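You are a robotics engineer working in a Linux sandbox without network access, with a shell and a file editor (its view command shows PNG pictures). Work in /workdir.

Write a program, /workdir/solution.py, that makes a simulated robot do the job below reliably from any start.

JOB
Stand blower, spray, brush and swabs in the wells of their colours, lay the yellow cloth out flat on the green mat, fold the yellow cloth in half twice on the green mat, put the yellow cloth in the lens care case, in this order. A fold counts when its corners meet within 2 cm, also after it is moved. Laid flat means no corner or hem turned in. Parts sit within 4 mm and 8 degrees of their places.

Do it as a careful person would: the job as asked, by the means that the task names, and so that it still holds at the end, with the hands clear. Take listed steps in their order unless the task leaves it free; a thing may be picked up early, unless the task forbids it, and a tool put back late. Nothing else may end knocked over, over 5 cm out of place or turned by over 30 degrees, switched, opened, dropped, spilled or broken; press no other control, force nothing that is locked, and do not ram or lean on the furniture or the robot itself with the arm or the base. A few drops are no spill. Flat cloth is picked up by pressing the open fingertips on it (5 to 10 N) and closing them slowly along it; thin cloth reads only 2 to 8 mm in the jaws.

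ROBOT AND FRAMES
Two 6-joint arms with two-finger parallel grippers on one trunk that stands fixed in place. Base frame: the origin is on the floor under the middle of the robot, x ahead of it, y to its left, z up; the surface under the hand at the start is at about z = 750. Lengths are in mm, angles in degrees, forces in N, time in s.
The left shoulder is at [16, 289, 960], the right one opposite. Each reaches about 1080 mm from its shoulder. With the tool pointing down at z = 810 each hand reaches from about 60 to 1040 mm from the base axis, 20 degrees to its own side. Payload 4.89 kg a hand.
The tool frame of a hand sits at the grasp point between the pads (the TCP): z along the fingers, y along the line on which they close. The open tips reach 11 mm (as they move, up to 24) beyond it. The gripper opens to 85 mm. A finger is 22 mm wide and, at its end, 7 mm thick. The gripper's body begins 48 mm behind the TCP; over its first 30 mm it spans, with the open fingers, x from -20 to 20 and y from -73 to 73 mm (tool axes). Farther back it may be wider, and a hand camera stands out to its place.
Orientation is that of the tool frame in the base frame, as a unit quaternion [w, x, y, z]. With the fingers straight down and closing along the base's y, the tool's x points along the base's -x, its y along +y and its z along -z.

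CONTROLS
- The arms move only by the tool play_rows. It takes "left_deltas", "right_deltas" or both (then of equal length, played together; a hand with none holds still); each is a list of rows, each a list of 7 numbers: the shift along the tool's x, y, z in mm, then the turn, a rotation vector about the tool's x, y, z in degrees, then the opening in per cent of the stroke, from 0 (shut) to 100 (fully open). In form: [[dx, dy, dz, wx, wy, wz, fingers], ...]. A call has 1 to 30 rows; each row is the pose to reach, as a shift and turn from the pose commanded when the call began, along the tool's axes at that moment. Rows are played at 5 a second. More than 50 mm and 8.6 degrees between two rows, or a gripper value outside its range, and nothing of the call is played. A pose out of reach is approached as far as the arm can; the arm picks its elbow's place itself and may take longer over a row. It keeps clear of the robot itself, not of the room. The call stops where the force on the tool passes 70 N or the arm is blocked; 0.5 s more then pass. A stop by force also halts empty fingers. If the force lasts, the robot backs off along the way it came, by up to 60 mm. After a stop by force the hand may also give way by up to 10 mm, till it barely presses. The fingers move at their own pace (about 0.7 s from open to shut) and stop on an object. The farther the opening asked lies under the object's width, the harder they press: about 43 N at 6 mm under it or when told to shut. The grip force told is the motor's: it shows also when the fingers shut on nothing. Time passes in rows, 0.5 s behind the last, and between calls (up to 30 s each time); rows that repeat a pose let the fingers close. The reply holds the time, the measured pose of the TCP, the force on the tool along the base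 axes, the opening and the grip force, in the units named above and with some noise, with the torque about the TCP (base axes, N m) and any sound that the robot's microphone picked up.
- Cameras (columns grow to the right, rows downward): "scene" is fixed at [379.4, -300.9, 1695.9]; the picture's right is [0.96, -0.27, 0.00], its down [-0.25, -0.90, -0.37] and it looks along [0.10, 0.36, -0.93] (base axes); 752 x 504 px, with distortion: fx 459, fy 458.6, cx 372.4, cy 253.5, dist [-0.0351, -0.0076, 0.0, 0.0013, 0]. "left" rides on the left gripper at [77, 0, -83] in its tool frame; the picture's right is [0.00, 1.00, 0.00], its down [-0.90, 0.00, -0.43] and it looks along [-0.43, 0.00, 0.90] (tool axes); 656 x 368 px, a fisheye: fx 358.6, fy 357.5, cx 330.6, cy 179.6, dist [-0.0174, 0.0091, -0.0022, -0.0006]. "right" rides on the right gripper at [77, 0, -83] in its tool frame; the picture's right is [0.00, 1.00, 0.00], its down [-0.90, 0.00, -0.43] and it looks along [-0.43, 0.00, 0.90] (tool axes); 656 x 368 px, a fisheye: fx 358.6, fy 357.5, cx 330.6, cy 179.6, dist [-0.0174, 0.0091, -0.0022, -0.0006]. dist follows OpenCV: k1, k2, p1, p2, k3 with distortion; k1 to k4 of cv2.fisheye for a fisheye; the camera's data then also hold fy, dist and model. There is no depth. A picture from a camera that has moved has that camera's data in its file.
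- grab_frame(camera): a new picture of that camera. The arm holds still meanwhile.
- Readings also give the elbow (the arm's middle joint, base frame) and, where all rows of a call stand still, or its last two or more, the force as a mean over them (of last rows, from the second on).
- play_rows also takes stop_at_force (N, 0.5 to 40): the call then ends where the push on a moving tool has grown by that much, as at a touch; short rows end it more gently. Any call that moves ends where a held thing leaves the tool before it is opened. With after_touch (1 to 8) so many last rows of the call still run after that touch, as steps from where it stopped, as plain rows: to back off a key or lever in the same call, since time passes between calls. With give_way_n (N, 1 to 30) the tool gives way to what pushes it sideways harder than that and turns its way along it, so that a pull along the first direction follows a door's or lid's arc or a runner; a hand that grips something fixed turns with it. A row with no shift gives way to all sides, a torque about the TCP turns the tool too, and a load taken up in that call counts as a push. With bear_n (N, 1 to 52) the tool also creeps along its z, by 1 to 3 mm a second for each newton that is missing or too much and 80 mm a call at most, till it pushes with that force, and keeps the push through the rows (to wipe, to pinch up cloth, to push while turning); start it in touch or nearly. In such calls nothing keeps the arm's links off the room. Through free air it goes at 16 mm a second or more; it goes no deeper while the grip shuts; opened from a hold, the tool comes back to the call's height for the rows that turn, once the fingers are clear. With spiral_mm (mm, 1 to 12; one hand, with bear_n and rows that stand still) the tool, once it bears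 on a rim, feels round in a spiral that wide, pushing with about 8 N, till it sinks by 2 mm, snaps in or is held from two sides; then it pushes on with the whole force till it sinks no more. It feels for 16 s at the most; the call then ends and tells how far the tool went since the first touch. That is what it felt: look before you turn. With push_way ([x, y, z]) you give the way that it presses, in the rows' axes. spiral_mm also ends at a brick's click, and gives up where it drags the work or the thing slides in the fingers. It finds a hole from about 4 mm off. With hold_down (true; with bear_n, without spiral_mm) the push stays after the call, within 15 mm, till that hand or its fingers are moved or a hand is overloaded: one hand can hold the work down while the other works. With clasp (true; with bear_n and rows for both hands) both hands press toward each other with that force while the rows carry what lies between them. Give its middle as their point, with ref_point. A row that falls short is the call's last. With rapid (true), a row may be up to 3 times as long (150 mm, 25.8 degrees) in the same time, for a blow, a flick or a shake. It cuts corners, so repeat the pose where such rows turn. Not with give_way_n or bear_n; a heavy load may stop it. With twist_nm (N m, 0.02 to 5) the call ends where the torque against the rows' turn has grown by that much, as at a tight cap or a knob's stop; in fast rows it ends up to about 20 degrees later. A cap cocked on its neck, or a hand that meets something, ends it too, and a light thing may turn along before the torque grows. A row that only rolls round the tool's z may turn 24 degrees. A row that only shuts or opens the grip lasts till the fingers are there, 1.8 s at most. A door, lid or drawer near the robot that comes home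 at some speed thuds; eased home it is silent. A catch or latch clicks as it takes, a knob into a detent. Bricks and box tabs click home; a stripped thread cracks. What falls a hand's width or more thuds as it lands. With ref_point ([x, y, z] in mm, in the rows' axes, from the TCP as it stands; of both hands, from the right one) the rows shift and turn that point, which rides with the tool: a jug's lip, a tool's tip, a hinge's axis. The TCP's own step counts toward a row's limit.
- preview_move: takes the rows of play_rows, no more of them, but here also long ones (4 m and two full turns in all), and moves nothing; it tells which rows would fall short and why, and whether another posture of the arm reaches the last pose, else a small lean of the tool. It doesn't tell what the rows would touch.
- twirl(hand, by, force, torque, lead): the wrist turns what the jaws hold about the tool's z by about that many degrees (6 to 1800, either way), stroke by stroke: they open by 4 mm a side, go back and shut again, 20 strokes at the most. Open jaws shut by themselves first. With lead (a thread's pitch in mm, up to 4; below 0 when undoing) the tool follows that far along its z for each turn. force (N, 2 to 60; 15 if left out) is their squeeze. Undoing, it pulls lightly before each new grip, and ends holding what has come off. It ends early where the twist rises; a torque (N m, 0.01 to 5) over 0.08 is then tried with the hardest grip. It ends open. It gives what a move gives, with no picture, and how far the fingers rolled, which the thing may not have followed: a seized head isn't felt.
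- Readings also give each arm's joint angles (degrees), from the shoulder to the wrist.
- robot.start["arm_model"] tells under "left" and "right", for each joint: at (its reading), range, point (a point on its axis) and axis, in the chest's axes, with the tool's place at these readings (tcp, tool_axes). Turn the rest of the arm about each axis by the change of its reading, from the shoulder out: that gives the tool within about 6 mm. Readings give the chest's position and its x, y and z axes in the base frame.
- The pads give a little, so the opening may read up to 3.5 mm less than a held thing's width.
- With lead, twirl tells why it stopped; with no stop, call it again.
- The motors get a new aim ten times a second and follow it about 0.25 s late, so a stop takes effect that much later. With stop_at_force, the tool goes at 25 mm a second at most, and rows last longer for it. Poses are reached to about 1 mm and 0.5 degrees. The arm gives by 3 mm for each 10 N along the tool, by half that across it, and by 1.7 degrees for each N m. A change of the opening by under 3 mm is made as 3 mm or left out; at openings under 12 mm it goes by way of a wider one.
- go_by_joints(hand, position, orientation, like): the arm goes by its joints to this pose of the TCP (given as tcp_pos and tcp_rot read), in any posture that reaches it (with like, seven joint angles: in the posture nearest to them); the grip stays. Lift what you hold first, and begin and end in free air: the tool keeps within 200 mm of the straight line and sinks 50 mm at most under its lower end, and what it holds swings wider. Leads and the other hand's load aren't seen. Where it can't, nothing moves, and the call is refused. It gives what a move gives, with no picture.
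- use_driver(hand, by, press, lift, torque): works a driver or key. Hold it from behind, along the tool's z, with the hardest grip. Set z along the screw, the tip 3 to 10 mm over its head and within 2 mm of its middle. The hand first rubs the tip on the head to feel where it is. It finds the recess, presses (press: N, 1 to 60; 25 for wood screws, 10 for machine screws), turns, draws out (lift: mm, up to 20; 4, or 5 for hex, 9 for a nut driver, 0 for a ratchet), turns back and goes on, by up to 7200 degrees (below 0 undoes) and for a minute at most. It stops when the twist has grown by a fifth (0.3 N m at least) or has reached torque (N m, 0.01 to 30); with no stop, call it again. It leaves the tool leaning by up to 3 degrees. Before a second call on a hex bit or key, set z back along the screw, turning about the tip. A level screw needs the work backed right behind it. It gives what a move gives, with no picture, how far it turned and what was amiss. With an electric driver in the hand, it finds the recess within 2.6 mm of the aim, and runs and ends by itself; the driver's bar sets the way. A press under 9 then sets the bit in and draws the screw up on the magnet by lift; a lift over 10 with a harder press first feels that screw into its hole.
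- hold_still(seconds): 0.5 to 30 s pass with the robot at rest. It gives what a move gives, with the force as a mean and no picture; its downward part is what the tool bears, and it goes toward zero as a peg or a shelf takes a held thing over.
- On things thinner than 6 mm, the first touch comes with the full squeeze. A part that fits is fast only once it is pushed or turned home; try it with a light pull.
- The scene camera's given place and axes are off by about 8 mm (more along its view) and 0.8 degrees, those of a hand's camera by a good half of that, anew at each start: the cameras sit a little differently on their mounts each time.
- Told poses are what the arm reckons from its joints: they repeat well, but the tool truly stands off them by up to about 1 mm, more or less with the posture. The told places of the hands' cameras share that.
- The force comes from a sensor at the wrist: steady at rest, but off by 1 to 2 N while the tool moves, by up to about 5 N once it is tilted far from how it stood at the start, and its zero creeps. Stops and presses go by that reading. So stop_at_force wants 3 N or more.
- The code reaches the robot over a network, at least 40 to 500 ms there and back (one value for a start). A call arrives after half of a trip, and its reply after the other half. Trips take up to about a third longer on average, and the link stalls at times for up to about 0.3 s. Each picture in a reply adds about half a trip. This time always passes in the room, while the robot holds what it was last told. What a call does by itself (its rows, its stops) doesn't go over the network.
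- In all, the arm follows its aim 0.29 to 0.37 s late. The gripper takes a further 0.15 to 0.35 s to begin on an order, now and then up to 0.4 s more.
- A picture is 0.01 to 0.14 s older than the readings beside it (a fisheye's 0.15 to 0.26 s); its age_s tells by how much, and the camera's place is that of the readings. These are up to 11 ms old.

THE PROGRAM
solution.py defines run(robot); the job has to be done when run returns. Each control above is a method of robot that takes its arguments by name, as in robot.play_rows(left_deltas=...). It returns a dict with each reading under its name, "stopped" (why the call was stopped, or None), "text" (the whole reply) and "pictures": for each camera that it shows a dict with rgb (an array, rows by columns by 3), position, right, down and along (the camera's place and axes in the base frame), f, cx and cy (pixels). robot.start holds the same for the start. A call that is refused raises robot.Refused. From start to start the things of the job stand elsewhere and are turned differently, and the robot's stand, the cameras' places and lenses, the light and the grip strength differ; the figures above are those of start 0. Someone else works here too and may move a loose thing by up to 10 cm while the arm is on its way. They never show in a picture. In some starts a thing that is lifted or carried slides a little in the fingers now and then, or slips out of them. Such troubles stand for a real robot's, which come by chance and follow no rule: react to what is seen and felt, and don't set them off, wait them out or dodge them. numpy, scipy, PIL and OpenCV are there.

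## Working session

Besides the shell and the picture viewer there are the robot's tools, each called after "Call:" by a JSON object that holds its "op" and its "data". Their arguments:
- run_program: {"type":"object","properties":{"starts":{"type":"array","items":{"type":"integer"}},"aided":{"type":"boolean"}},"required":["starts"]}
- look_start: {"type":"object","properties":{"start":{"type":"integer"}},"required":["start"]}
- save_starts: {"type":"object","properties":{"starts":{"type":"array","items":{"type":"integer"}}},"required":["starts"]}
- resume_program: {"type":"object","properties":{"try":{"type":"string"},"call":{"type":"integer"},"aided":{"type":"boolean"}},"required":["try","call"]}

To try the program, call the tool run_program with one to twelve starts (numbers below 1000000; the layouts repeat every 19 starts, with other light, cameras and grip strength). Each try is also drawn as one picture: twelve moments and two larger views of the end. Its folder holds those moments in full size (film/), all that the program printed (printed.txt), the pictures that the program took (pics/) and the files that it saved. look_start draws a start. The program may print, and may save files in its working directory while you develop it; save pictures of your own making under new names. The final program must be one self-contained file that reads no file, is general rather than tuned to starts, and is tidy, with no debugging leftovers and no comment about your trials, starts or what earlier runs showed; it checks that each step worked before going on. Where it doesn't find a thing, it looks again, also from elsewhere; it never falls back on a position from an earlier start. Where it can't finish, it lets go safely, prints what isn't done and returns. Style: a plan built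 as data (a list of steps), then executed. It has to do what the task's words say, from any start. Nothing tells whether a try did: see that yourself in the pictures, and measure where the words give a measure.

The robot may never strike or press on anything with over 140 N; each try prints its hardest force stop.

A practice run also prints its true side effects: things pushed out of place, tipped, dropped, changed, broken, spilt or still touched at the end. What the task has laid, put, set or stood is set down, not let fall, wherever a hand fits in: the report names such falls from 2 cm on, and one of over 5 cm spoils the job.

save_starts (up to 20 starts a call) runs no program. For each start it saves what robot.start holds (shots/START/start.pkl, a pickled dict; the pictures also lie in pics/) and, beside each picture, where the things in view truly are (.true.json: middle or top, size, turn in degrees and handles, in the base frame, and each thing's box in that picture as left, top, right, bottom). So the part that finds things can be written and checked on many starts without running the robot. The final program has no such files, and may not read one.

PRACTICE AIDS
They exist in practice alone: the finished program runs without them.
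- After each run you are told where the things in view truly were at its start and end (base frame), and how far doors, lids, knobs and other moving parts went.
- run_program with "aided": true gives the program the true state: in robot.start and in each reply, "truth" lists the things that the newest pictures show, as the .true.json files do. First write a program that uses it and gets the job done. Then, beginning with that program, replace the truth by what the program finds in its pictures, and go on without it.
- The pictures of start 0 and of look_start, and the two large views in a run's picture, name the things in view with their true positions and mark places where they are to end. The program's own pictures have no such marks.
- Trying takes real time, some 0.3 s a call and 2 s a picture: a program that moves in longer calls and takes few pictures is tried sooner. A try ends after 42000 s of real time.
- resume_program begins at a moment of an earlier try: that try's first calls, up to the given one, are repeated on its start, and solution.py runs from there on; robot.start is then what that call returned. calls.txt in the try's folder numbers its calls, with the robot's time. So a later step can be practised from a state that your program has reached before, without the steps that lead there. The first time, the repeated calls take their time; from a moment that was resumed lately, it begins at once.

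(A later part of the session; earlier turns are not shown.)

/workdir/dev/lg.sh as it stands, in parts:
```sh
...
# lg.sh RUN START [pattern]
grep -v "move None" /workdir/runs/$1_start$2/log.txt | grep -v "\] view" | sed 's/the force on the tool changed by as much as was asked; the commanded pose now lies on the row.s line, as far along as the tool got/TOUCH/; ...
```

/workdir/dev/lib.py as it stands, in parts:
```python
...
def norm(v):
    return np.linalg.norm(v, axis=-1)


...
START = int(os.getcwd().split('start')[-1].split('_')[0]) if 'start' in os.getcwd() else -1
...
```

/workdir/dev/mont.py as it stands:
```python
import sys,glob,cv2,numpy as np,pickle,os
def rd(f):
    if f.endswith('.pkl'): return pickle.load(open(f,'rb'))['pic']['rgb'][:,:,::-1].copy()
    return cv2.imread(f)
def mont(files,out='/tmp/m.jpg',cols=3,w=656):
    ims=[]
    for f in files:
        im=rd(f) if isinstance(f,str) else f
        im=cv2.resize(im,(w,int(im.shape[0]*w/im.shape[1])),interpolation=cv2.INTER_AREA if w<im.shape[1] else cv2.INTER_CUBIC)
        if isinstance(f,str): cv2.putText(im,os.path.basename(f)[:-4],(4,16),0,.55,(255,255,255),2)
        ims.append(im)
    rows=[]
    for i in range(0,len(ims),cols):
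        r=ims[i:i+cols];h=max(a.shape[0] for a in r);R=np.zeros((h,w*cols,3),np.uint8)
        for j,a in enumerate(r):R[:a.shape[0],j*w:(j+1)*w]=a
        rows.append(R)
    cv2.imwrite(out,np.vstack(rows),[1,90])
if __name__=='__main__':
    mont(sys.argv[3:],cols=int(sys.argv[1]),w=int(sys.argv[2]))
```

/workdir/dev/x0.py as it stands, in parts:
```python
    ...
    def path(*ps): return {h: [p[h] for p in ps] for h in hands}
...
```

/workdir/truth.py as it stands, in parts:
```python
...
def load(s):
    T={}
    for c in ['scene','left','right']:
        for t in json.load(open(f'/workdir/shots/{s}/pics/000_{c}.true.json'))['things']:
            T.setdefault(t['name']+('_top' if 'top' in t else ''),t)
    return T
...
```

```bash
cd /workdir; cat > dev/it.py <<'E'
# it.py RUN START [from to]: per view, true place of the held/nearest item relative to the hand
import pickle,glob,sys,numpy as np,os
run,s=sys.argv[1:3]; lo,hi=(int(sys.argv[3]),int(sys.argv[4])) if len(sys.argv)>3 else (0,9999)
names={'orange air blower':(-68,98.3),'blue spray bottle':(-18,98.3),'green lens brush':(27,98.3),'purple swab tube':(71,98.3)}
for f in sorted(glob.glob(f'/workdir/runs/{run}_start{s}/v*.pkl')):
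    n=int(os.path.basename(f)[1:].split('_')[0])
    if not lo<=n<=hi: continue
    d=pickle.load(open(f,'rb')); cam=f.split('_')[-1][:-4]
    if cam=='scene' or not d['truth']: continue
    pos=d['aim'][cam][0]
    T={t['name']:t for t in d['truth'] if 'centre' in t}
    out=f"{n} {cam[0]} {pos.round().astype(int).tolist()} y{d['aim'][cam][1]:.0f} w{d['gap']:.1f}"
    c=T.get('lens care case')
    if c: out+=f" case {c['centre'][:2]} {c['yaw']:.0f}"
    for k in names:
        if k in T and (np.linalg.norm(np.array(T[k]['centre'])[:2]-pos[:2])<35 or T[k]['tilt']>6):
            out+=f" | {k.split()[1]} d{(np.array(T[k]['centre'])-pos).round().astype(int).tolist()} t{T[k]['tilt']} z{T[k]['foot_top_z']}"
    print(out)
E
python3 dev/it.py 017 0 0 82; echo; python3 dev/it.py 017 5 40 72;  python3 dev/it.py 017 5 135 150;echo; python3 dev/it.py 017 27 0 112
```

```text
14 r [427, -238, 905] y127 w67.8 case [581.0, 244.0] -1 | air d[-2, 0, -106] t0 z[750.0, 848.0]
16 r [425, -239, 873] y127 w67.8 case [581.0, 244.0] -1 | air d[0, 1, -74] t0 z[750.0, 848.0]
21 r [514, 296, 851] y179 w43.2 case [581.0, 244.0] -1 | air d[-2, 1, -7] t0 z[795.0, 893.0]
28 r [509, 346, 913] y183 w85.1 case [577.0, 248.0] 1 | air d[-2, -1, -108] t1 z[755.0, 854.0]
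30 r [559, 243, 998] y-0 w85.1 case [577.0, 248.0] 1
33 l [507, -296, 904] y1 w54.4 case [577.0, 248.0] 1 | spray d[3, 1, -113] t0 z[750.0, 833.0]
35 l [512, -296, 862] y1 w54.4 case [577.0, 248.0] 1 | spray d[-2, 1, -71] t0 z[750.0, 833.0]
40 l [559, 300, 847] y2 w29.4 case [577.0, 248.0] 1 | spray d[2, -1, -11] t0 z[794.0, 877.0]
47 l [556, 345, 915] y1 w85.1 case [577.0, 247.0] 1 | spray d[1, 0, -118] t1 z[755.0, 839.0]
49 l [509, -174, 906] y-2 w46.4 case [577.0, 247.0] 1 | lens d[0, 1, -112] t0 z[750.0, 838.0]
51 l [511, -174, 867] y-2 w46.4 case [577.0, 247.0] 1 | lens d[-2, 1, -73] t0 z[750.0, 838.0]
56 l [605, 300, 844] y1 w21.8 case [577.0, 247.0] 1 | lens d[-1, -1, -6] t0 z[794.0, 882.0]
62 l [600, 345, 915] y2 w85.1 case [577.0, 247.0] 1 | lens d[1, 1, -116] t1 z[755.0, 844.0]
64 l [445, -330, 905] y6 w49.3 case [577.0, 247.0] 1 | swab d[0, 0, -118] t0 z[750.0, 824.0]
66 l [446, -330, 852] y6 w49.3 case [577.0, 247.0] 1 | swab d[-1, 0, -65] t0 z[750.0, 824.0]
71 l [645, 301, 843] y1 w25.9 case [577.0, 247.0] 1 | swab d[0, -1, -10] t0 z[795.0, 870.0]
78 l [637, 350, 914] y3 w85.1 case [573.0, 248.0] 3 | swab d[81, -145, -150] t92 z[746.0, 783.0]
80 l [564, 306, 1067] y-0 w85.1 case [573.0, 248.0] 3 | swab d[193, -320, -303] t89 z[744.0, 784.0]
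82 l [621, 418, 1036] y-70 w85.1 case [573.0, 248.0] 3 | swab d[136, -432, -272] t89 z[744.0, 784.0]

42 l [610, 422, 915] y18 w84.9 case [655.0, 334.0] 18 | spray d[-3, -1, -118] t1 z[755.0, 838.0]
44 l [591, -216, 903] y19 w45.6 case [655.0, 334.0] 18 | lens d[-1, -2, -109] t0 z[750.0, 838.0]
46 l [593, -217, 867] y19 w45.6 case [655.0, 334.0] 18 | lens d[-3, -1, -73] t0 z[750.0, 838.0]
51 l [665, 393, 845] y18 w21.9 case [655.0, 334.0] 18 | lens d[-5, -8, -43] t14 z[755.0, 848.0]
57 l [665, 395, 844] y17 w22.5 case [641.0, 378.0] 17 | lens d[-6, -6, -42] t13 z[756.0, 848.0]
59 l [665, 395, 1014] y17 w22.5 case [641.0, 378.0] 17 | lens d[-6, -6, -42] t13 z[926.0, 1018.0]
61 l [651, 437, 845] y17 w22.5 case [641.0, 378.0] 17 | lens d[-5, -7, -41] t14 z[757.0, 850.0]
71 l [603, 342, 1067] y-0 w85.2 case [636.0, 385.0] 22 | lens d[123, -164, -304] t89 z[747.0, 780.0]
137 r [610, -386, 905] y-1 w50.4 case [636.0, 385.0] 22 | lens d[116, 564, -142] t89 z[747.0, 780.0] | swab d[-1, -2, -118] t0 z[750.0, 824.0]
139 r [610, -386, 853] y-1 w50.4 case [636.0, 385.0] 22 | lens d[116, 564, -90] t89 z[747.0, 780.0] | swab d[-1, -2, -66] t0 z[750.0, 824.0]
149 l [596, 2, 904] y13 w49.2 case [636.0, 385.0] 22 | lens d[130, 176, -142] t89 z[747.0, 780.0] | swab d[-243, -436, -890] t89 z[-4.0, 31.0]

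14 r [434, -193, 905] y-86 w68.4 case [535.0, 241.0] 98 | air d[0, 0, -106] t0 z[750.0, 848.0]
16 r [434, -194, 872] y-86 w68.4 case [535.0, 241.0] 98 | air d[0, 1, -73] t0 z[750.0, 848.0]
21 r [492, 166, 851] y-82 w43.5 case [535.0, 241.0] 98 | air d[-1, 0, -7] t0 z[795.0, 893.0]
27 r [447, 159, 915] y-82 w85.2 case [535.0, 241.0] 98 | air d[0, 1, -108] t1 z[758.0, 856.0]
29 r [387, -275, 905] y-78 w54.9 case [535.0, 241.0] 98 | spray d[0, 0, -114] t0 z[750.0, 833.0]
31 r [387, -276, 860] y-78 w54.9 case [535.0, 241.0] 98 | spray d[0, 1, -69] t0 z[750.0, 833.0]
36 r [484, 215, 849] y-82 w29.7 case [535.0, 241.0] 98 | spray d[0, 0, -15] t0 z[792.0, 875.0]
42 r [484, 216, 848] y-82 w29.7 case [536.0, 242.0] 98 | spray d[0, 0, -16] t1 z[791.0, 874.0]
48 r [486, 214, 847] y-82 w29.7 case [535.0, 238.0] 100 | spray d[-1, 0, -20] t1 z[786.0, 869.0]
58 r [442, 0, 905] y-76 w54.9 case [532.0, 232.0] 101 | air d[10, 142, -96] t9 z[756.0, 862.0] | spray d[-4, -5, -112] t0 z[752.0, 835.0]
60 r [439, -7, 861] y-76 w54.9 case [532.0, 232.0] 101 | air d[13, 149, -52] t9 z[756.0, 862.0] | spray d[-1, 2, -68] t0 z[752.0, 835.0]
65 r [485, 211, 848] y-81 w29.7 case [532.0, 232.0] 101 | air d[-33, -69, -38] t9 z[756.0, 862.0] | spray d[-1, 2, -10] t0 z[797.0, 880.0]
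67 r [485, 212, 1017] y-81 w29.7 case [532.0, 232.0] 101 | air d[-33, -70, -208] t9 z[756.0, 862.0] | spray d[0, 2, -9] t0 z[966.0, 1049.0]
69 r [482, 203, 848] y-79 w29.7 case [532.0, 232.0] 101 | air d[-30, -61, -39] t9 z[756.0, 862.0] | spray d[0, 1, -9] t0 z[797.0, 880.0]
75 r [439, 195, 915] y-79 w85.2 case [532.0, 232.0] 101 | air d[13, -53, -106] t9 z[756.0, 862.0] | spray d[-1, 1, -116] t1 z[757.0, 841.0]
77 r [414, -356, 906] y-81 w45.6 case [532.0, 232.0] 101 | air d[38, 498, -97] t9 z[756.0, 862.0] | lens d[0, 2, -112] t0 z[750.0, 838.0]
79 r [414, -355, 867] y-81 w45.6 case [532.0, 232.0] 101 | air d[38, 497, -58] t9 z[756.0, 862.0] | lens d[0, 1, -73] t0 z[750.0, 838.0]
84 r [474, 248, 845] y-79 w21.9 case [532.0, 232.0] 101 | air d[-22, -106, -36] t9 z[756.0, 862.0] | lens d[-1, 1, -6] t0 z[795.0, 883.0]
90 r [431, 239, 916] y-79 w84.9 case [532.0, 232.0] 101 | air d[21, -97, -107] t8 z[756.0, 862.0] | lens d[-1, 2, -115] t1 z[756.0, 845.0]
92 r [518, -440, 907] y-79 w51.9 case [532.0, 232.0] 101 | air d[-66, 582, -98] t8 z[756.0, 862.0] | swab d[3, 2, -120] t0 z[750.0, 824.0]
94 r [521, -438, 852] y-79 w51.9 case [532.0, 232.0] 101 | air d[-69, 580, -44] t8 z[756.0, 862.0] | swab d[0, 0, -66] t0 z[750.0, 824.0]
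100 r [468, 291, 845] y-79 w26.1 case [532.0, 232.0] 101 | air d[-16, -149, -36] t8 z[756.0, 862.0] | swab d[-1, 0, -11] t0 z[797.0, 871.0]
106 r [422, 282, 915] y-79 w84.9 case [532.0, 232.0] 101 | swab d[-105, 36, -164] t101 z[725.0, 776.0]
108 r [510, 232, 997] y0 w84.9 case [532.0, 232.0] 101 | swab d[-764, 283, -983] t89 z[-6.0, 33.0]
110 r [509, 230, 997] y0 w84.9 case [532.0, 232.0] 101 | swab d[-763, 286, -983] t89 z[-6.0, 33.0]
```

```bash
cd /workdir; f(){ awk -v a=$2 -v b=$3 '{n=substr($1,2)+0; if(n>=a&&n<=b)print}' runs/017_start$1/log.txt | sed 's/the force on the tool changed by as much as was asked; the commanded pose now lies on the row.s line, as far along as the tool got/TOUCH/; s/array//g; s/np.float64//g; s/  */ /g' | cut -c1-200; echo; }; f 5 139 149; f 27 94 106; f 0 66 78; grep -n "" runs/017_start5/calls.txt | sed -n 140,150p | cut -c1-250; cat runs/017_start5/printed.txt | cut -c1-600 | head -30
```

```text
[139 300.5|1110] view right
[139 300.5|1110] item swabs [ 611.56 -386.17] 0.76
[140 301.9|1113] move None {} ('right', ([ 609.1, -387.1, 853. ]), ([ 0.4, -0.2, -1.1]), 50.4)
[141 304.8|1120] move None {'stop_at_force': 5} ('right', ([ 609.1, -386.6, 798.4]), ([0.5, 0. , 0. ]), 50.4)
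[142 306.9|1128] move None {} ('right', ([ 609.1, -386.6, 798.3]), ([ 0.8, -0.2, -0.1]), 25.5)
[143 310.7|1147] move None {} ('right', ([593.1, 1.6, 810.9]), ([ 0.3, -0.6, -0.6]), 25.5)
[144 312.6|1158] move stopped in row 6 (right hand): TOUCH {'stop_at_force': 4} ('right', ([593.6, 1.7, 800.2]), ([ 0.3, -0.1, -0.3]), 25.5)
[145 314.3|1165] move None {} ('right', ([593.7, 1.7, 800.1]), ([ 0.2, 0.2, -0.4]), 37.5)
[146 315.9|1173] move None {} ('right', ([593.6, 1.7, 861.1]), ([ 0.1, -0.2, -1.4]), 37.5)
[147 319.8|1189] move None {} ('right', ([ 336.9, -517.8, 1031.2]), ([ 0.1, 0.3, -1.1]), 84.9)
[148 324.1|1201] move None {} ('left', ([596. , 1.8, 904.5]), ([ 0.6, 0.8, -1. ]), 49.2)
[149 324.1|1203] view left
[149 324.1|1203] item swabs [ 459. -134.] 0.0

[94 210.1|901] view right
[94 210.1|902] item swabs [ 520.7 -439.13] 0.91
[95 211.3|904] move None {} ('right', ([ 521.3, -438.5, 852.5]), ([ 0.2, -1. , -0.2]), 51.9)
[96 214.2|911] move None {'stop_at_force': 5} ('right', ([ 521.3, -437.9, 797.9]), ([-0.2, 0. , -0.1]), 51.9)
[97 216.5|916] move None {} ('right', ([ 521.3, -437.8, 798. ]), ([-0.4, 0. , 0.1]), 26.1)
[98 220.6|931] move None {} ('right', ([489.2, -6.1, 813.1]), ([ 0.9, -0.6, -1.2]), 26.1)
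[99 224.5|944] move None {} ('right', ([467.8, 291.1, 845.4]), ([ 0.5, 0. , -0.7]), 26.1)
[100 224.5|945] view right
[100 224.5|945] well [532. 231.76 101.03 -0.04] [0. 0.] 0.74
[101 226.8|952] move None {} ('right', ([421.3, 282.3, 829.4]), ([-0.1, -0.4, -0.3]), 26.1)
[102 229.5|963] move stopped in row 11 (right hand): TOUCH {'stop_at_force': 5} ('right', ([421.8, 283.1, 804.7]), ([0.6, 0.5, 0.8]), 26.1)
[102 229.5|963] depth 15.3
[103 231.0|969] move None {} ('right', ([421.8, 283.1, 804.6]), ([ 0.7, -0.1, 0. ]), 37.5)
[104 232.5|973] move None {} ('right', ([421.3, 282.5, 865.4]), ([ 0.2, -0.2, -1.7]), 37.5)
[105 234.0|979] move None {} ('right', ([422.4, 282.5, 914.7]), ([-0.5, -0.4, -0.8]), 84.9)
[106 234.0|980] view right
[106 234.0|980] item swabs [420.94 291.64] 0.41
[106 234.0|980] stands [1.39 7.06]

[66 182.0|698] view left
[66 182.0|698] item swabs [ 446.11 -329.9 ] 0.62
[67 184.1|703] move None {} ('left', ([ 445.8, -330.2, 852.6]), ([-0.1, 0.2, -0.6]), 49.3)
[68 187.4|712] move None {'stop_at_force': 5} ('left', ([ 445.9, -330.5, 797.7]), ([ 0.4, -0.1, -0.4]), 49.3)
[69 190.5|723] move None {} ('left', ([ 445.9, -330.5, 797.7]), ([ 0.5, -0.1, -0.4]), 25.9)
[70 196.6|751] move None {} ('left', ([644.7, 300.8, 843.3]), ([-0.3, -0.6, -0.8]), 25.9)
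[71 196.6|756] view left
[71 196.6|756] well [576.97 245.95 1.5 -0.97] [0. 0.] 0.86
[72 199.6|769] move None {} ('left', ([644.6, 346.7, 828.6]), ([-0.4, -0.1, -0.6]), 25.9)
[73 201.8|780] move stopped in row 6 (left hand): TOUCH {'stop_at_force': 5} ('left', ([645.3, 346.5, 816.7]), ([-0.9, -0.2, -1.4]), 25.9)
[73 201.8|780] depth 3.3
[74 220.5|880] move None {'bear_n': 9, 'spiral_mm': 5} ('left', ([637.8, 350.8, 803.2]), ([1.3, 3.8, 5.9]), 25.9)
[74 220.5|880] spiral 16.8 [ -7.57 4.73 -25.8 ] time_s: 220.5 | left_tcp_pos: [637.8, 350.8, 803.2] | left_tcp_rot: [0.003, -0.026, 1.0, 0.0] | left_contact_force: [1.3, 3.8, 5.9] | left_mean force: [
[75 222.8|891] move None {} ('left', ([637.6, 350.4, 803.2]), ([ 0.1, -0.2, -1. ]), 37.8)
[76 224.7|897] move None {} ('left', ([636.3, 349.7, 861.2]), ([-0.2, 0.3, -0.7]), 37.8)
[77 226.6|903] move None {} ('left', ([636.6, 349.6, 914.5]), ([ 0.8, 0.1, -0.4]), 85.1)
[78 226.6|907] view left
[78 226.6|907] item swabs [650.37 338.07] 0.28
[78 226.6|907] stands [-3.22 2.88]
[78 226.6|907] DONE swabs

140:140 301.9 s play_rows
141:141 304.8 s play_rows
142:142 306.9 s play_rows
143:143 310.7 s play_rows
144:144 312.6 s play_rows
145:145 314.3 s play_rows
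146:146 315.9 s play_rows
147:147 319.8 s play_rows
148:148 324.1 s play_rows
149:149 324.3 s grab_frame
150:150 328.5 s play_rows
the brush does not stand in its well
the swabs does not stand in its well
spoiled pack
```

```bash
cd /workdir; ls runs/017_start5/film runs/017_start5/pics | head -40; python3 dev/mont.py 2 656 runs/017_start27/v100_right.pkl runs/017_start27/v106_right.pkl runs/017_start0/v071_left.pkl runs/017_start0/v078_left.pkl runs/017_start5/v139_right.pkl runs/017_start5/v149_left.pkl
```

```text
runs/017_start5/film:
00_0s.png
01_40s.png
02_80s.png
03_102s.png
04_159s.png
05_186s.png
06_258s.png
07_324s.png
08_379s.png
09_459s.png
10_634s.png
11_724s.png

runs/017_start5/pics:
000_left.json
000_left.png
000_right.json
000_right.png
000_scene.json
000_scene.png
002_scene.json
002_scene.png
004_left.json
004_left.png
005_right.json
005_right.png
008_left.json
008_left.png
009_right.json
009_right.png
011_left.json
011_left.png
012_right.json
012_right.png
016_left.json
016_left.png
019_left.json
019_left.png
026_left.json
```

View /tmp/m.jpg

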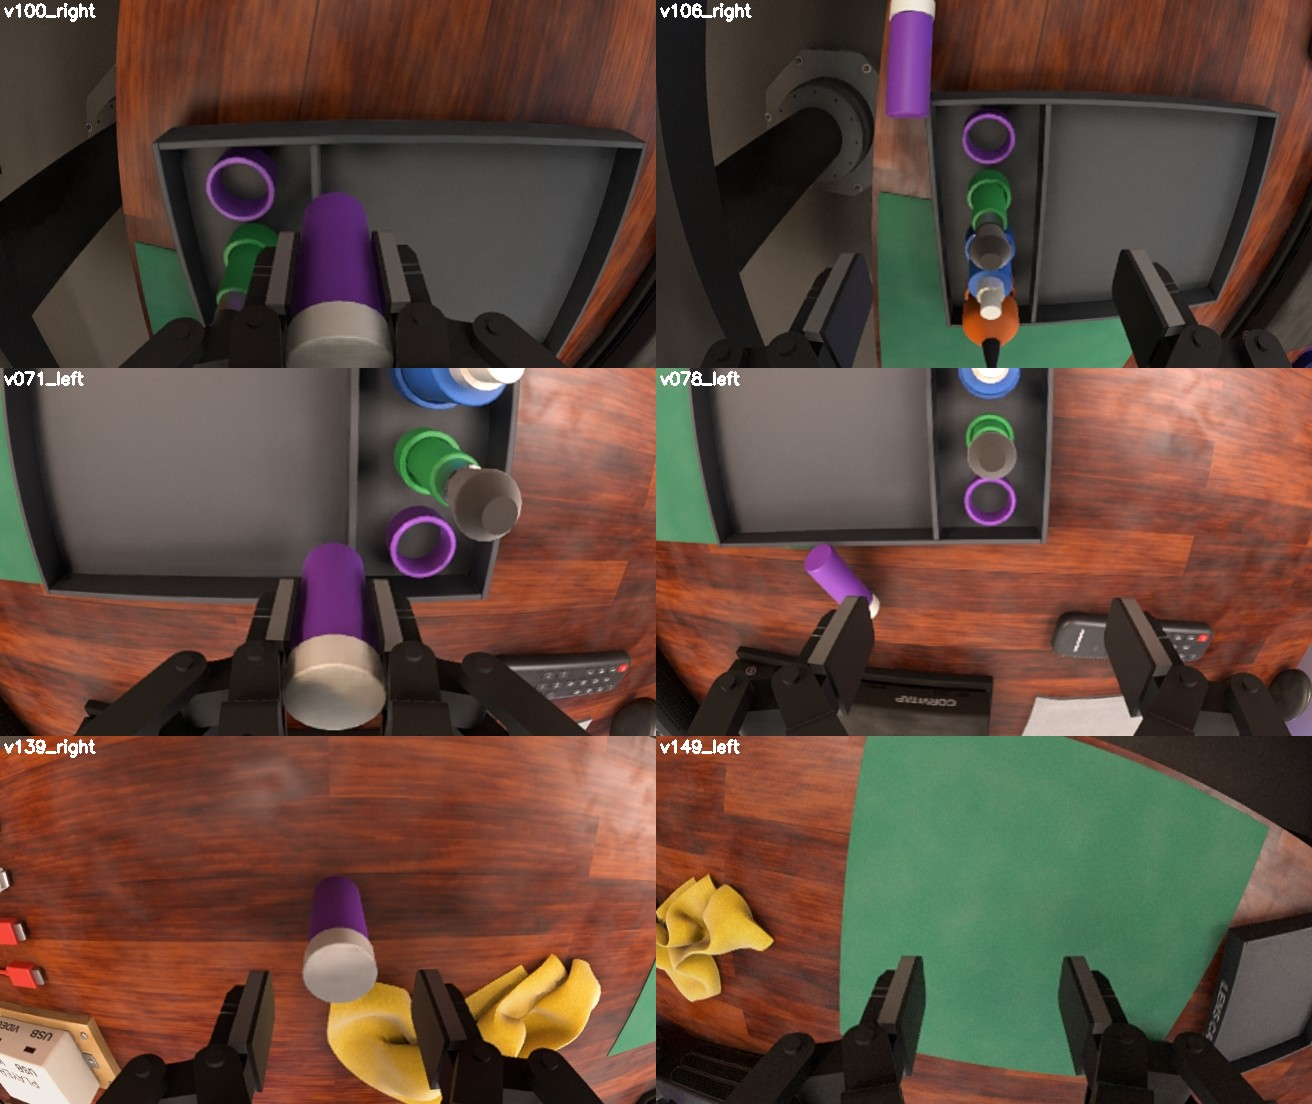

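```bash
cd /workdir; for s in 16 21 32 44 48 53 61 68 74; do echo "=== $s"; n=$(grep "STATE room" runs/017_start$s/log.txt | sed 's/\[//; s/ .*//'); python3 dev/it.py 017 $s 0 $n | grep swab | head -8 | cut -c1-200;  sed -n '1,/STATE room/p' runs/017_start$s/log.txt | grep -E "depth|spiral -?[0-9]|left the tool|FAILED" | grep -v "move stopped in row . (.* it sank" | sed 's/time_s.*//; s/|[0-9]*\]/]/; s/; the commanded.*//' | tr '\n' ' ' | cut -c1-700; echo; done
```

```text
=== 16
184 r [625, -325, 905] y-4 w50.4 case [722.0, 341.0] -176 | spray d[21, 503, -140] t90 z[748.0, 782.0] | swab d[1, -1, -118] t0 z[750.0, 824.0]
186 r [625, -324, 853] y-4 w49.9 case [722.0, 341.0] -176 | spray d[21, 502, -88] t90 z[748.0, 782.0] | swab d[1, -2, -66] t0 z[750.0, 824.0]
196 l [644, -47, 904] y1 w50.4 case [722.0, 341.0] -176 | spray d[2, 225, -139] t90 z[748.0, 782.0] | swab d[-345, -605, -890] t89 z[-7.0, 34.0]
200 l [648, 292, 1068] y1 w85.2 case [722.0, 341.0] -176 | spray d[-2, -114, -303] t90 z[748.0, 782.0] | swab d[-349, -944, -1054] t89 z[-7.0, 34.0]
202 r [649, -267, 1068] y-0 w85.2 case [722.0, 341.0] -176 | spray d[-3, 445, -302] t90 z[748.0, 782.0] | swab d[-350, -385, -1054] t89 z[-7.0, 34.0]
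205 r [468, -386, 904] y-4 w50.4 case [722.0, 341.0] -176 | spray d[178, 564, -139] t90 z[748.0, 782.0] | swab d[-169, -266, -890] t89 z[-7.0, 34.0]
209 l [650, 292, 1067] y0 w85.2 case [722.0, 341.0] -176 | spray d[-4, -114, -302] t90 z[748.0, 782.0] | swab d[-351, -944, -1053] t89 z[-7.0, 34.0]
211 r [650, -268, 1066] y0 w85.2 case [722.0, 341.0] -176 | spray d[-4, 446, -301] t90 z[748.0, 782.0] | swab d[-351, -384, -1052] t89 z[-7.0, 34.0]
[23 59.3] depth 17.2 [35 80.3] move stopped in row 14 (left hand): the held thing left the tool [112 208.4] FAILED the spray does not stand in its well [136 259.6] depth 6.0 [137 278.5] spiral 19.3 [  6.53   3.95 -28.3 ]  [181 404.3] FAILED the brush does not stand in its well [258 615.7] FAILED the swabs does not stand in its well 

=== 21
73 r [627, -373, 905] y31 w50.5 case [632.0, 308.0] 0 | swab d[1, -1, -118] t0 z[750.0, 824.0]
75 r [628, -374, 853] y31 w50.5 case [632.0, 308.0] 0 | swab d[0, 0, -66] t0 z[750.0, 824.0]
85 l [544, 1, 905] y1 w50.0 case [632.0, 308.0] 0 | swab d[-14, -21, -116] t0 z[752.0, 826.0]
87 l [531, -21, 905] y-1 w50.0 case [632.0, 308.0] 0 | swab d[-1, 1, -116] t0 z[752.0, 826.0]
89 l [531, -20, 853] y-1 w50.0 case [632.0, 308.0] 0 | swab d[-1, 0, -64] t0 z[752.0, 826.0]
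94 l [702, 360, 844] y-0 w25.9 case [632.0, 308.0] 0 | swab d[0, 0, -9] t0 z[798.0, 872.0]
101 l [703, 402, 914] y1 w85.3 case [632.0, 305.0] 0 | swab d[0, 1, -122] t1 z[755.0, 830.0]
[35 83.9] depth 14.3 [51 115.3] depth 16.0 [66 144.0] depth 16.3 [96 201.5] depth 5.1 [97 220.5] spiral 18.0 [  2.36  -3.14 -27.  ]  

=== 32
85 l [510, -216, 904] y15 w49.9 case [686.0, 236.0] 17 | swab d[2, -1, -117] t0 z[750.0, 824.0]
87 l [513, -217, 852] y15 w49.9 case [686.0, 236.0] 17 | swab d[-1, 0, -65] t0 z[750.0, 824.0]
92 l [739, 307, 844] y17 w26.0 case [686.0, 236.0] 17 | swab d[0, 0, -12] t0 z[796.0, 871.0]
98 l [723, 351, 915] y17 w85.1 case [686.0, 236.0] 17 | lens d[-45, -16, -114] t8 z[755.0, 846.0] | swab d[5, -22, -127] t73 z[759.0, 818.0]
100 l [664, 236, 997] y0 w85.1 case [686.0, 236.0] 17 | lens d[14, 100, -196] t7 z[755.0, 846.0] | swab d[64, 93, -209] t73 z[759.0, 818.0]
102 l [673, 295, 1068] y0 w85.1 case [686.0, 236.0] 17 | lens d[5, 41, -267] t7 z[755.0, 846.0] | swab d[55, 34, -280] t73 z[759.0, 818.0]
104 l [735, 407, 1037] y-70 w85.1 case [686.0, 236.0] 17 | lens d[-57, -71, -236] t7 z[755.0, 846.0] | swab d[-7, -78, -249] t73 z[759.0, 818.0]
107 l [658, 236, 1017] y-0 w85.1 case [686.0, 236.0] 17 | lens d[20, 100, -216] t7 z[755.0, 846.0] | swab d[70, 93, -229] t73 z[759.0, 818.0]
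[23 57.1] depth 15.9 [51 113.9] depth 18.3 [79 169.2] depth 18.3 [94 197.7] depth 16.3 

=== 44
91 r [694, -415, 905] y48 w50.0 case [788.0, 218.0] -134 | swab d[-2, 1, -118] t0 z[750.0, 824.0]
93 r [693, -414, 853] y48 w50.0 case [788.0, 218.0] -134 | swab d[-1, 0, -66] t0 z[750.0, 824.0]
103 l [645, -50, 902] y41 w49.3 case [788.0, 218.0] -134 | swab d[1, 0, -113] t0 z[752.0, 826.0]
105 l [649, -49, 853] y41 w49.3 case [788.0, 218.0] -134 | swab d[-3, -1, -64] t0 z[752.0, 826.0]
110 l [780, 130, 842] y46 w25.6 case [788.0, 218.0] -134 | swab d[-2, -2, -9] t0 z[796.0, 870.0]
117 l [812, 100, 914] y46 w85.0 case [788.0, 218.0] -134 | swab d[-2, -1, -119] t1 z[757.0, 832.0]
[23 66.1] depth 2.4 [24 69.8] spiral 16.6 [  0.11   0.34 -25.6 ]  [52 133.7] depth 3.4 [53 152.3] spiral 17.7 [ -5.8   -2.56 -26.7 ]  [83 224.8] depth -0.5 [84 228.7] spiral 14.6 [ -0.49   1.07 -23.6 ]  [112 294.6] depth 1.8 [113 299.8] spiral 16.5 [ -0.67   1.11 -25.5 ]  

=== 48
138 r [549, -327, 903] y-5 w50.0 case [677.0, 358.0] -167 | air d[133, 525, -124] t77 z[739.0, 819.0] | swab d[-1, -1, -116] t0 z[750.0, 824.0]
140 r [548, -327, 853] y-5 w50.0 case [677.0, 358.0] -167 | air d[134, 525, -74] t77 z[739.0, 819.0] | swab d[0, -1, -66] t0 z[750.0, 824.0]
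150 l [598, -49, 902] y10 w49.6 case [677.0, 358.0] -167 | air d[84, 247, -123] t77 z[739.0, 819.0] | swab d[-4, -1, -113] t0 z[752.0, 826.0]
152 l [595, -50, 853] y10 w49.6 case [677.0, 358.0] -167 | air d[87, 248, -74] t77 z[739.0, 819.0] | swab d[-1, 0, -64] t0 z[752.0, 826.0]
157 l [621, 289, 842] y13 w25.6 case [677.0, 358.0] -167 | air d[61, -91, -63] t77 z[739.0, 819.0] | swab d[-1, 0, -9] t0 z[796.0, 870.0]
163 l [630, 244, 915] y13 w85.3 case [677.0, 358.0] -167 | air d[58, -48, -139] t79 z[740.0, 812.0] | swab d[0, 0, -123] t0 z[755.0, 829.0]
[20 54.1] move stopped in row 18 (left hand): the held thing left the tool [35 97.7] move stopped in row 3 (left hand): the held thing left the tool [91 266.3] FAILED the blower does not stand in its well [115 319.5] depth 6.1 [116 322.8] spiral 19.3 [ -0.43   0.23 -28.3 ]  [131 351.4] depth 15.7 [159 407.1] depth 19.0 

=== 53
73 l [487, -167, 905] y17 w49.2 case [517.0, 356.0] 20 | swab d[-3, 0, -118] t0 z[750.0, 824.0]
75 l [485, -168, 852] y17 w49.2 case [517.0, 356.0] 20 | swab d[-1, 0, -66] t0 z[750.0, 824.0]
80 l [564, 430, 844] y20 w25.5 case [517.0, 356.0] 20 | swab d[-1, 0, -11] t0 z[795.0, 870.0]
86 l [550, 472, 915] y20 w85.2 case [517.0, 356.0] 20 | swab d[63, -36, -134] t123 z[747.0, 815.0]
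88 l [493, 356, 997] y-0 w85.2 case [517.0, 356.0] 20 | swab d[120, 80, -216] t123 z[747.0, 815.0]
90 l [494, 355, 997] y0 w85.2 case [517.0, 356.0] 20 | swab d[119, 81, -216] t123 z[747.0, 815.0]
94 l [450, 288, 1067] y-0 w85.2 case [517.0, 356.0] 20 | swab d[163, 148, -286] t123 z[747.0, 815.0]
96 r [450, -271, 1067] y-0 w85.2 case [517.0, 356.0] 20 | swab d[163, 707, -286] t123 z[747.0, 815.0]
[23 64.3] depth 17.1 [51 125.4] depth 18.9 [67 160.8] depth 17.7 [82 192.5] depth 16.6 [132 297.3] FAILED the swabs does not stand in its well 

=== 61
61 l [482, -262, 908] y-89 w50.4 case [523.0, 428.0] 93 | swab d[-1, 1, -121] t0 z[750.0, 824.0]
63 l [481, -261, 853] y-89 w50.4 case [523.0, 428.0] 93 | swab d[0, 0, -66] t0 z[750.0, 824.0]
69 l [468, 495, 845] y-88 w25.5 case [523.0, 428.0] 93 | swab d[0, 1, -11] t0 z[797.0, 871.0]
75 l [421, 493, 915] y-87 w85.1 case [523.0, 428.0] 93 | swab d[0, 1, -123] t0 z[755.0, 829.0]
[23 70.3] depth 16.8 [40 113.9] depth 17.1 [55 148.3] depth 16.5 [71 185.3] depth 17.9 

=== 68
75 r [405, -113, 907] y65 w50.4 case [635.0, 244.0] -118 | swab d[0, 0, -120] t0 z[750.0, 824.0]
77 r [404, -111, 853] y65 w50.4 case [635.0, 244.0] -118 | swab d[1, -2, -66] t0 z[750.0, 824.0]
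82 r [649, 158, 843] y62 w25.5 case [635.0, 244.0] -118 | swab d[-1, 0, -11] t0 z[794.0, 869.0]
89 r [688, 135, 914] y62 w85.1 case [635.0, 244.0] -118 | swab d[0, 1, -119] t1 z[758.0, 832.0]
[23 65.5] depth 15.4 [51 126.2] depth 17.6 [67 160.6] depth 14.1 [84 193.3] depth -0.4 [85 197.5] spiral 14.1 [ -0.34  -2.27 -23.1 ]  

=== 74
74 l [636, -198, 903] y-98 w50.4 case [790.0, 212.0] 81 | swab d[0, 0, -116] t0 z[750.0, 824.0]
76 l [636, -199, 853] y-98 w50.4 case [790.0, 212.0] 81 | swab d[0, 0, -66] t0 z[750.0, 824.0]
81 l [748, 290, 844] y-99 w25.6 case [790.0, 212.0] 81 | swab d[0, 1, -10] t0 z[797.0, 871.0]
88 l [696, 300, 915] y-95 w85.2 case [784.0, 215.0] 82 | swab d[0, -1, -123] t1 z[755.0, 830.0]
[32 92.8] depth 1.1 [33 110.7] spiral 15.9 [ -4.77  -7.64 -24.9 ]  [51 147.9] depth 1.8 [52 157.0] spiral 15.8 [  0.56   0.15 -24.8 ]  [67 184.8] depth 2.0 [68 194.6] spiral 16.2 [  1.45  -0.05 -25.2 ]  [83 220.5] depth 4.2 [84 238.6] spiral 17.2 [ -7.74   0.17 -26.2 ]  
```

```bash
cd /workdir
for s in 21 68 74 5 53 61; do echo "== $s"; grep -E "TRUE seen|TAUT|DONE (lay|fold|pack)|SPOIL" runs/017_start$s/log.txt | sed 's/|[0-9]*\]/]/; s/TRUE seen//; s/\.0//g' | cut -c1-200; done
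```

```text
== 21
[121 259.1]  [[681, -145, 751], [632, -225, 751], [621, -288, 782], [767, -212, 753]] open 0.33 top 797 sides [94, 71, 167, 109]
[133 283.5]  [[599, 130, 753], [548, 37, 753], [573, -95, 796], [674, 9, 753]] open 0.42 top 796 sides [106, 141, 151, 142]
[140 308.3] TAUT 179.9 2.4 8.4
[147 323.3]  [[706, 144, 753], [487, 143, 753], [538, -97, 753], [674, -22, 753]] open 0.81 top 773 sides [219, 245, 155, 169]
[155 352.2] TAUT 218.1 2.4 2.4
[162 366.1]  [[699, 163, 753], [473, 177, 753], [469, -69, 753], [701, -60, 753]] open 0.93 top 768 sides [226, 246, 232, 223]
[169 387.7] TAUT 222.31 2.4 2.4
[176 401.8]  [[699, 166, 753], [478, 175, 753], [480, -72, 753], [702, -61, 753]] open 0.92 top 768 sides [221, 247, 222, 227]
[183 426.3] TAUT 201.62 2.4 1.9
[190 441.4]  [[489, 180, 753], [468, -60, 753], [706, -77, 753], [716, 164, 753]] open 0.98 top 768 sides [241, 239, 241, 228]
[197 459.2] TAUT 221.62 2.4 2.4
[207 478.1]  [[488, 168, 753], [503, -75, 753], [743, -59, 757], [705, 178, 753]] open 0.96 top 768 sides [243, 241, 240, 217]
[214 500.5] TAUT 219.8 2.4 2.7
[221 515.3]  [[484, 175, 753], [486, -58, 753], [700, -71, 755], [702, 173, 753]] open 0.97 top 769 sides [233, 214, 244, 218]
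[228 537.3] TAUT 216.31 2.4 2.4
== 68
[110 247.6]  [[638, -135, 751], [592, -211, 751], [638, -351, 788], [716, -186, 753]] open 0.37 top 808 sides [89, 152, 186, 93]
[122 274.6]  [[506, 121, 758], [494, -3, 753], [557, -119, 751], [637, 8, 753]] open 0.54 top 789 sides [125, 132, 150, 173]
[129 299.3] TAUT 165.51 2.1 2.3
[136 315.2]  [[415, 178, 753], [437, -59, 753], [669, -41, 753], [606, 134, 753]] open 0.94 top 768 sides [238, 233, 186, 196]
[143 338.9] TAUT 211.72 2.3 2.3
[150 354]  [[433, 170, 753], [432, -65, 753], [647, -79, 753], [653, 162, 760]] open 0.94 top 769 sides [235, 215, 241, 220]
[157 373.6] TAUT 2261 2.1 2.3
[164 390.7]  [[424, 164, 753], [435, -78, 753], [657, -72, 753], [649, 172, 762]] open 0.95 top 774 sides [242, 222, 244, 225]
[171 418.1] TAUT 208.91 2.1 2.3
[178 434.5]  [[435, -81, 754], [643, -55, 753], [662, 176, 753], [423, 162, 765]] open 0.99 top 767 sides [210, 232, 240, 244]
[185 457.2] TAUT 211.22 2.8 2.3
[192 473.7]  [[435, 182, 753], [433, -60, 753], [655, -67, 753], [670, 160, 773]] open 0.94 top 773 sides [242, 222, 228, 237]
[199 493.6] TAUT 216.4 2.3 2.3
[206 508.5]  [[436, 173, 753], [434, -73, 753], [653, -75, 753], [643, 160, 774]] open 0.92 top 774 sides [246, 219, 236, 208]
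[213 528.7] TAUT 209.71 2.3 2.3
== 74
[110 280.7]  [[766, -223, 751], [715, -295, 751], [744, -444, 757], [883, -283, 751]] open 0.43 top 797 sides [88, 152, 213, 131]
[122 308.2]  [[650, 73, 758], [623, -7, 786], [672, -150, 753], [772, -49, 753]] open 0.5 top 792 sides [89, 155, 142, 173]
[129 327.9] TAUT 277 2.3 2.3
[136 341]  [[642, 168, 753], [690, 36, 754], [576, -134, 753], [740, 1, 756]] open 0.55 top 768 sides [140, 205, 212, 194]
[143 363.4] TAUT 190.2 3.2 2.3
[150 378.6]  [[810, 95, 753], [593, 117, 753], [586, -127, 753], [807, -98, 753]] open 0.9 top 773 sides [218, 244, 223, 193]
[157 400.2] TAUT 218 2.3 2.3
[164 413.6]  [[795, 103, 753], [581, 116, 753], [578, -120, 753], [798, -107, 753]] open 0.93 top 768 sides [214, 236, 220, 210]
[171 433.1] TAUT 192.3 2.9 2.3
[178 447.8]  [[584, 114, 753], [593, -121, 753], [824, -119, 753], [809, 113, 753]] open 0.96 top 766 sides [235, 231, 232, 225]
[185 470.6] TAUT 201.6 2.9 2.3
[192 485.2]  [[585, 127, 753], [586, -112, 753], [807, -122, 753], [811, 120, 753]] open 0.93 top 769 sides [239, 221, 242, 226]
[199 506.4] TAUT 215.5 2.3 2.9
[206 519.6]  [[582, 122, 754], [575, -119, 753], [801, -124, 753], [798, 120, 754]] open 0.94 top 768 sides [241, 226, 244, 216]
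[213 536.9] TAUT 216.8 2.9 2.3
== 5
[191 438.7]  [[709, -178, 751], [659, -261, 751], [654, -389, 759], [792, -293, 751]] open 0.38 top 798 sides [97, 128, 168, 142]
[203 464]  [[612, 69, 774], [565, -17, 753], [588, -100, 763], [747, -33, 753]] open 0.43 top 790 sides [100, 87, 173, 170]
[210 484.2] TAUT 2641 8.4 2.4
[217 498.1]  [[613, 191, 756], [608, 119, 754], [527, -100, 758], [704, 20, 762]] open 0.66 top 773 sides [72, 234, 214, 194]
[224 516.7] TAUT 198.3 2.7 2.4
[231 531.6]  [[754, 158, 753], [539, 176, 753], [539, -69, 753], [771, -50, 765]] open 0.92 top 768 sides [216, 245, 233, 209]
[238 549.5] TAUT 215.31 2.4 2.4
[245 563.2]  [[750, 175, 753], [524, 173, 753], [516, -71, 753], [748, -58, 765]] open 0.96 top 768 sides [226, 244, 233, 233]
[252 581] TAUT 214.8 8.4 2.4
[259 596]  [[772, 170, 753], [533, 168, 753], [540, -77, 753], [774, -57, 767]] open 0.96 top 768 sides [239, 245, 235, 227]
[259 596] DONE lay_flat
[276 627.5]  [[608, 179, 770], [591, 178, 755], [588, -67, 766], [599, -54, 757]] open 0.49 top 775 sides [23, 245, 19, 234]
[276 627.5] DONE fold_once
[307 671.8]  [[596, 175, 762], [583, 173, 755], [599, 208, 760], [615, 197, 772]] open 0.3 top 781 sides [15, 39, 23, 31]
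[307 671.8] DONE fold_again
[330 720.4]  [[621, 372, 758], [619, 401, 756], [624, 418, 762], [643, 420, 756]] open 0.18 top 824 sides [29, 19, 20, 53]
[330 720.4] SPOILED pack
== 53
[138 312.4]  [[554, -232, 751], [510, -308, 751], [509, -442, 751], [653, -320, 751]] open 0.39 top 799 sides [88, 134, 189, 132]
[150 342.8]  [[473, 97, 753], [446, 35, 770], [455, -140, 753], [578, -37, 756]] open 0.43 top 799 sides [70, 176, 160, 170]
[158 371.1] TAUT 279.3 2.4 2.4
[165 386]  [[426, 175, 755], [500, 43, 753], [367, -135, 753], [524, 2, 753]] open 0.53 top 774 sides [151, 222, 208, 199]
[172 406.7] TAUT 180.61 2.4 2.4
[179 422.6]  [[388, 121, 753], [386, -119, 753], [626, -122, 760], [613, 109, 753]] open 0.95 top 768 sides [240, 240, 231, 225]
[186 447] TAUT 214.7 2.4 2.4
[193 461.9]  [[385, 123, 753], [375, -121, 754], [602, -120, 754], [603, 119, 753]] open 0.94 top 769 sides [244, 227, 239, 218]
[200 482.8] TAUT 219.4 2.4 2.4
[207 498.7]  [[386, 123, 753], [386, -122, 753], [608, -124, 753], [617, 119, 753]] open 0.94 top 768 sides [245, 222, 243, 231]
[207 498.7] DONE lay_flat
[224 537.4]  [[444, 128, 753], [443, -116, 753], [470, -118, 755], [471, 127, 760]] open 0.5 top 768 sides [244, 27, 245, 28]
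[224 537.4] DONE fold_once
[243 575.8]  [[442, 129, 753], [450, 160, 763], [477, 149, 767], [473, 128, 754]] open 0.29 top 774 sides [34, 29, 25, 31]
[243 575.8] DONE fold_again
[266 633.9]  [[463, 283, 756], [536, 249, 756], [535, 381, 762], [515, 356, 756]] open 0.22 top 822 sides [81, 132, 33, 90]
[266 633.9] DONE pack
== 61
[80 202.9]  [[587, -122, 751], [534, -188, 751], [537, -277, 759], [685, -175, 753]] open 0.35 top 802 sides [85, 89, 180, 111]
[92 230.4]  [[486, 187, 757], [441, 102, 755], [459, 26, 777], [587, 67, 753]] open 0.38 top 788 sides [96, 81, 137, 157]
[99 253.4] TAUT 223.81 9.2 10.8
[106 271]  [[564, 194, 755], [447, 235, 753], [428, -10, 753], [576, -17, 753]] open 0.76 top 770 sides [124, 246, 148, 211]
[113 297.1] TAUT 218.81 2.4 2.4
[120 312.8]  [[598, 226, 764], [377, 224, 753], [384, -22, 753], [604, -16, 753]] open 0.93 top 768 sides [221, 246, 220, 242]
[127 334.1] TAUT 210.71 2 2.4
[134 350.9]  [[600, 226, 756], [389, 225, 753], [384, -22, 753], [612, -18, 753]] open 0.92 top 777 sides [211, 247, 228, 244]
[141 376.5] TAUT 217.6 2.4 2.4
[148 392.1]  [[601, 226, 758], [380, 226, 753], [374, -21, 753], [602, -18, 753]] open 0.97 top 768 sides [221, 247, 228, 244]
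[155 418.1] TAUT 201.92 2.9 2.4
[162 436.1]  [[612, -8, 753], [614, 211, 753], [386, 241, 753], [382, -5, 754]] open 0.93 top 770 sides [219, 230, 246, 230]
[169 464.9] TAUT 213.21 1.5 2.4
[176 481.4]  [[607, 225, 759], [375, 215, 754], [384, -33, 753], [618, -14, 754]] open 0.98 top 768 sides [232, 248, 235, 239]
[176 481.4] DONE lay_flat
[193 522.6]  [[440, 217, 755], [437, 222, 753], [445, -20, 753], [468, -16, 765]] open 0.46 top 770 sides [6, 242, 26, 235]
[193 522.6] DONE fold_once
[212 567.9]  [[440, 218, 753], [440, 230, 753], [442, 252, 769], [467, 244, 761]] open 0.27 top 787 sides [12, 27, 27, 38]
[212 567.9] DONE fold_again
[239 634.1]  [[471, 406, 756], [478, 431, 756], [464, 453, 771], [479, 451, 756]] open 0.25 top 800 sides [26, 30, 21, 46]
[239 634.1]  [[471, 406, 756], [478, 431, 756], [464, 453, 771], [479, 451, 756]] open 0.25 top 800 sides [26, 30, 21, 46]
[239 634.1] SPOILED pack
```

```bash
cd /workdir; ls runs/017_start61/v*.pkl | tail -22 | tr '\n' ' ' | sed 's#runs/017_start61/##g'; cat dev/cm.py; python3 dev/mont.py 3 656 $(ls runs/017_start61/v*.pkl | tail -22 | awk 'NR==2||NR==4||NR==6||NR==8||NR==9||NR==10||NR==11||NR==12||NR==15||NR==16||NR==17||NR==18')
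```

```text
v161_left.pkl v162_right.pkl v175_left.pkl v176_right.pkl v178_left.pkl v179_right.pkl v192_left.pkl v193_right.pkl v196_right.pkl v201_right.pkl v205_right.pkl v207_right.pkl v211_left.pkl v212_right.pkl v215_left.pkl v217_left.pkl v222_left.pkl v226_left.pkl v228_left.pkl v235_left.pkl v237_left.pkl v239_left.pkl # cm.py COLS files...: top views (x up, y left) with true corners and found corners
import sys; sys.path.insert(0,'/workdir')
from lib import *
def tile(f,half=190,step=1.0,z=754):
    d=pickle.load(open(f,'rb')); v=View(d['pic'],d['mount'],d['gap'])
    t=[x for x in (d['truth'] or []) if x['name']=='yellow cloth']
    if t: c=np.array(t[0]['centre'][:2])
    else:
        p=Plan(v,[600,0],500,z,4.0); c=p.xy[largest_patch(is_colour(p.rgb,'yellow'))].mean(0)
    p=Plan(v,c,half,z,step); im=np.ascontiguousarray(p.rgb[::-1,::-1]); n=len(im)-1
    px=lambda q:(int(n-(q[1]-p.origin[1])/step),int(n-(q[0]-p.origin[0])/step))
    if t:
        for k,q in enumerate(t[0]['own_corners']):
            cv2.circle(im,px(q),3,(255,0,0),-1); cv2.putText(im,str(k),px(q),0,0.5,(255,255,255),1)
    o=find_cloth([v],c)
    if o is not None:
        for k in o.corners:
            if k.angle<125: cv2.line(im,px(k.tip),px(k.tip-unit(k.inward)*12),(0,0,255),2)
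    cv2.putText(im,f.split('/')[-2][4:]+' '+f.split('/')[-1][:4]+(' %.2f'%t[0]['lies_open'] if t else ''),(4,16),0,0.5,(255,255,255),1)
    return im
def sheet(ims,cols):
    ims=ims+[ims[0]*0]*(-len(ims)%cols)
    cv2.imwrite('/tmp/m.jpg',np.vstack([np.hstack(ims[i:i+cols]) for i in range(0,len(ims),cols)])[...,::-1])
def seen_files(run,s,pat='outline'):
    import re,glob
    out=[]
    for l in open(f'/workdir/runs/{run}_start{s}/log.txt'):
        if re.search(r'\] '+pat,l): out+=glob.glob(f'/workdir/runs/{run}_start{s}/v{int(l[1:].split()[0]):03d}_*.pkl')
    return out
if __name__=='__main__':
    cols=int(sys.argv[1]); fs=[]
    for a in sys.argv[2:]:
        if ':' in a:
            r,s,*k=a.split(':'); f=seen_files(r,s); fs+=f[int(k[0]):(int(k[1]) if len(k)>1 else None)] if k else f
        else: fs.append(a)
    sheet([tile(f) for f in fs],cols)
```

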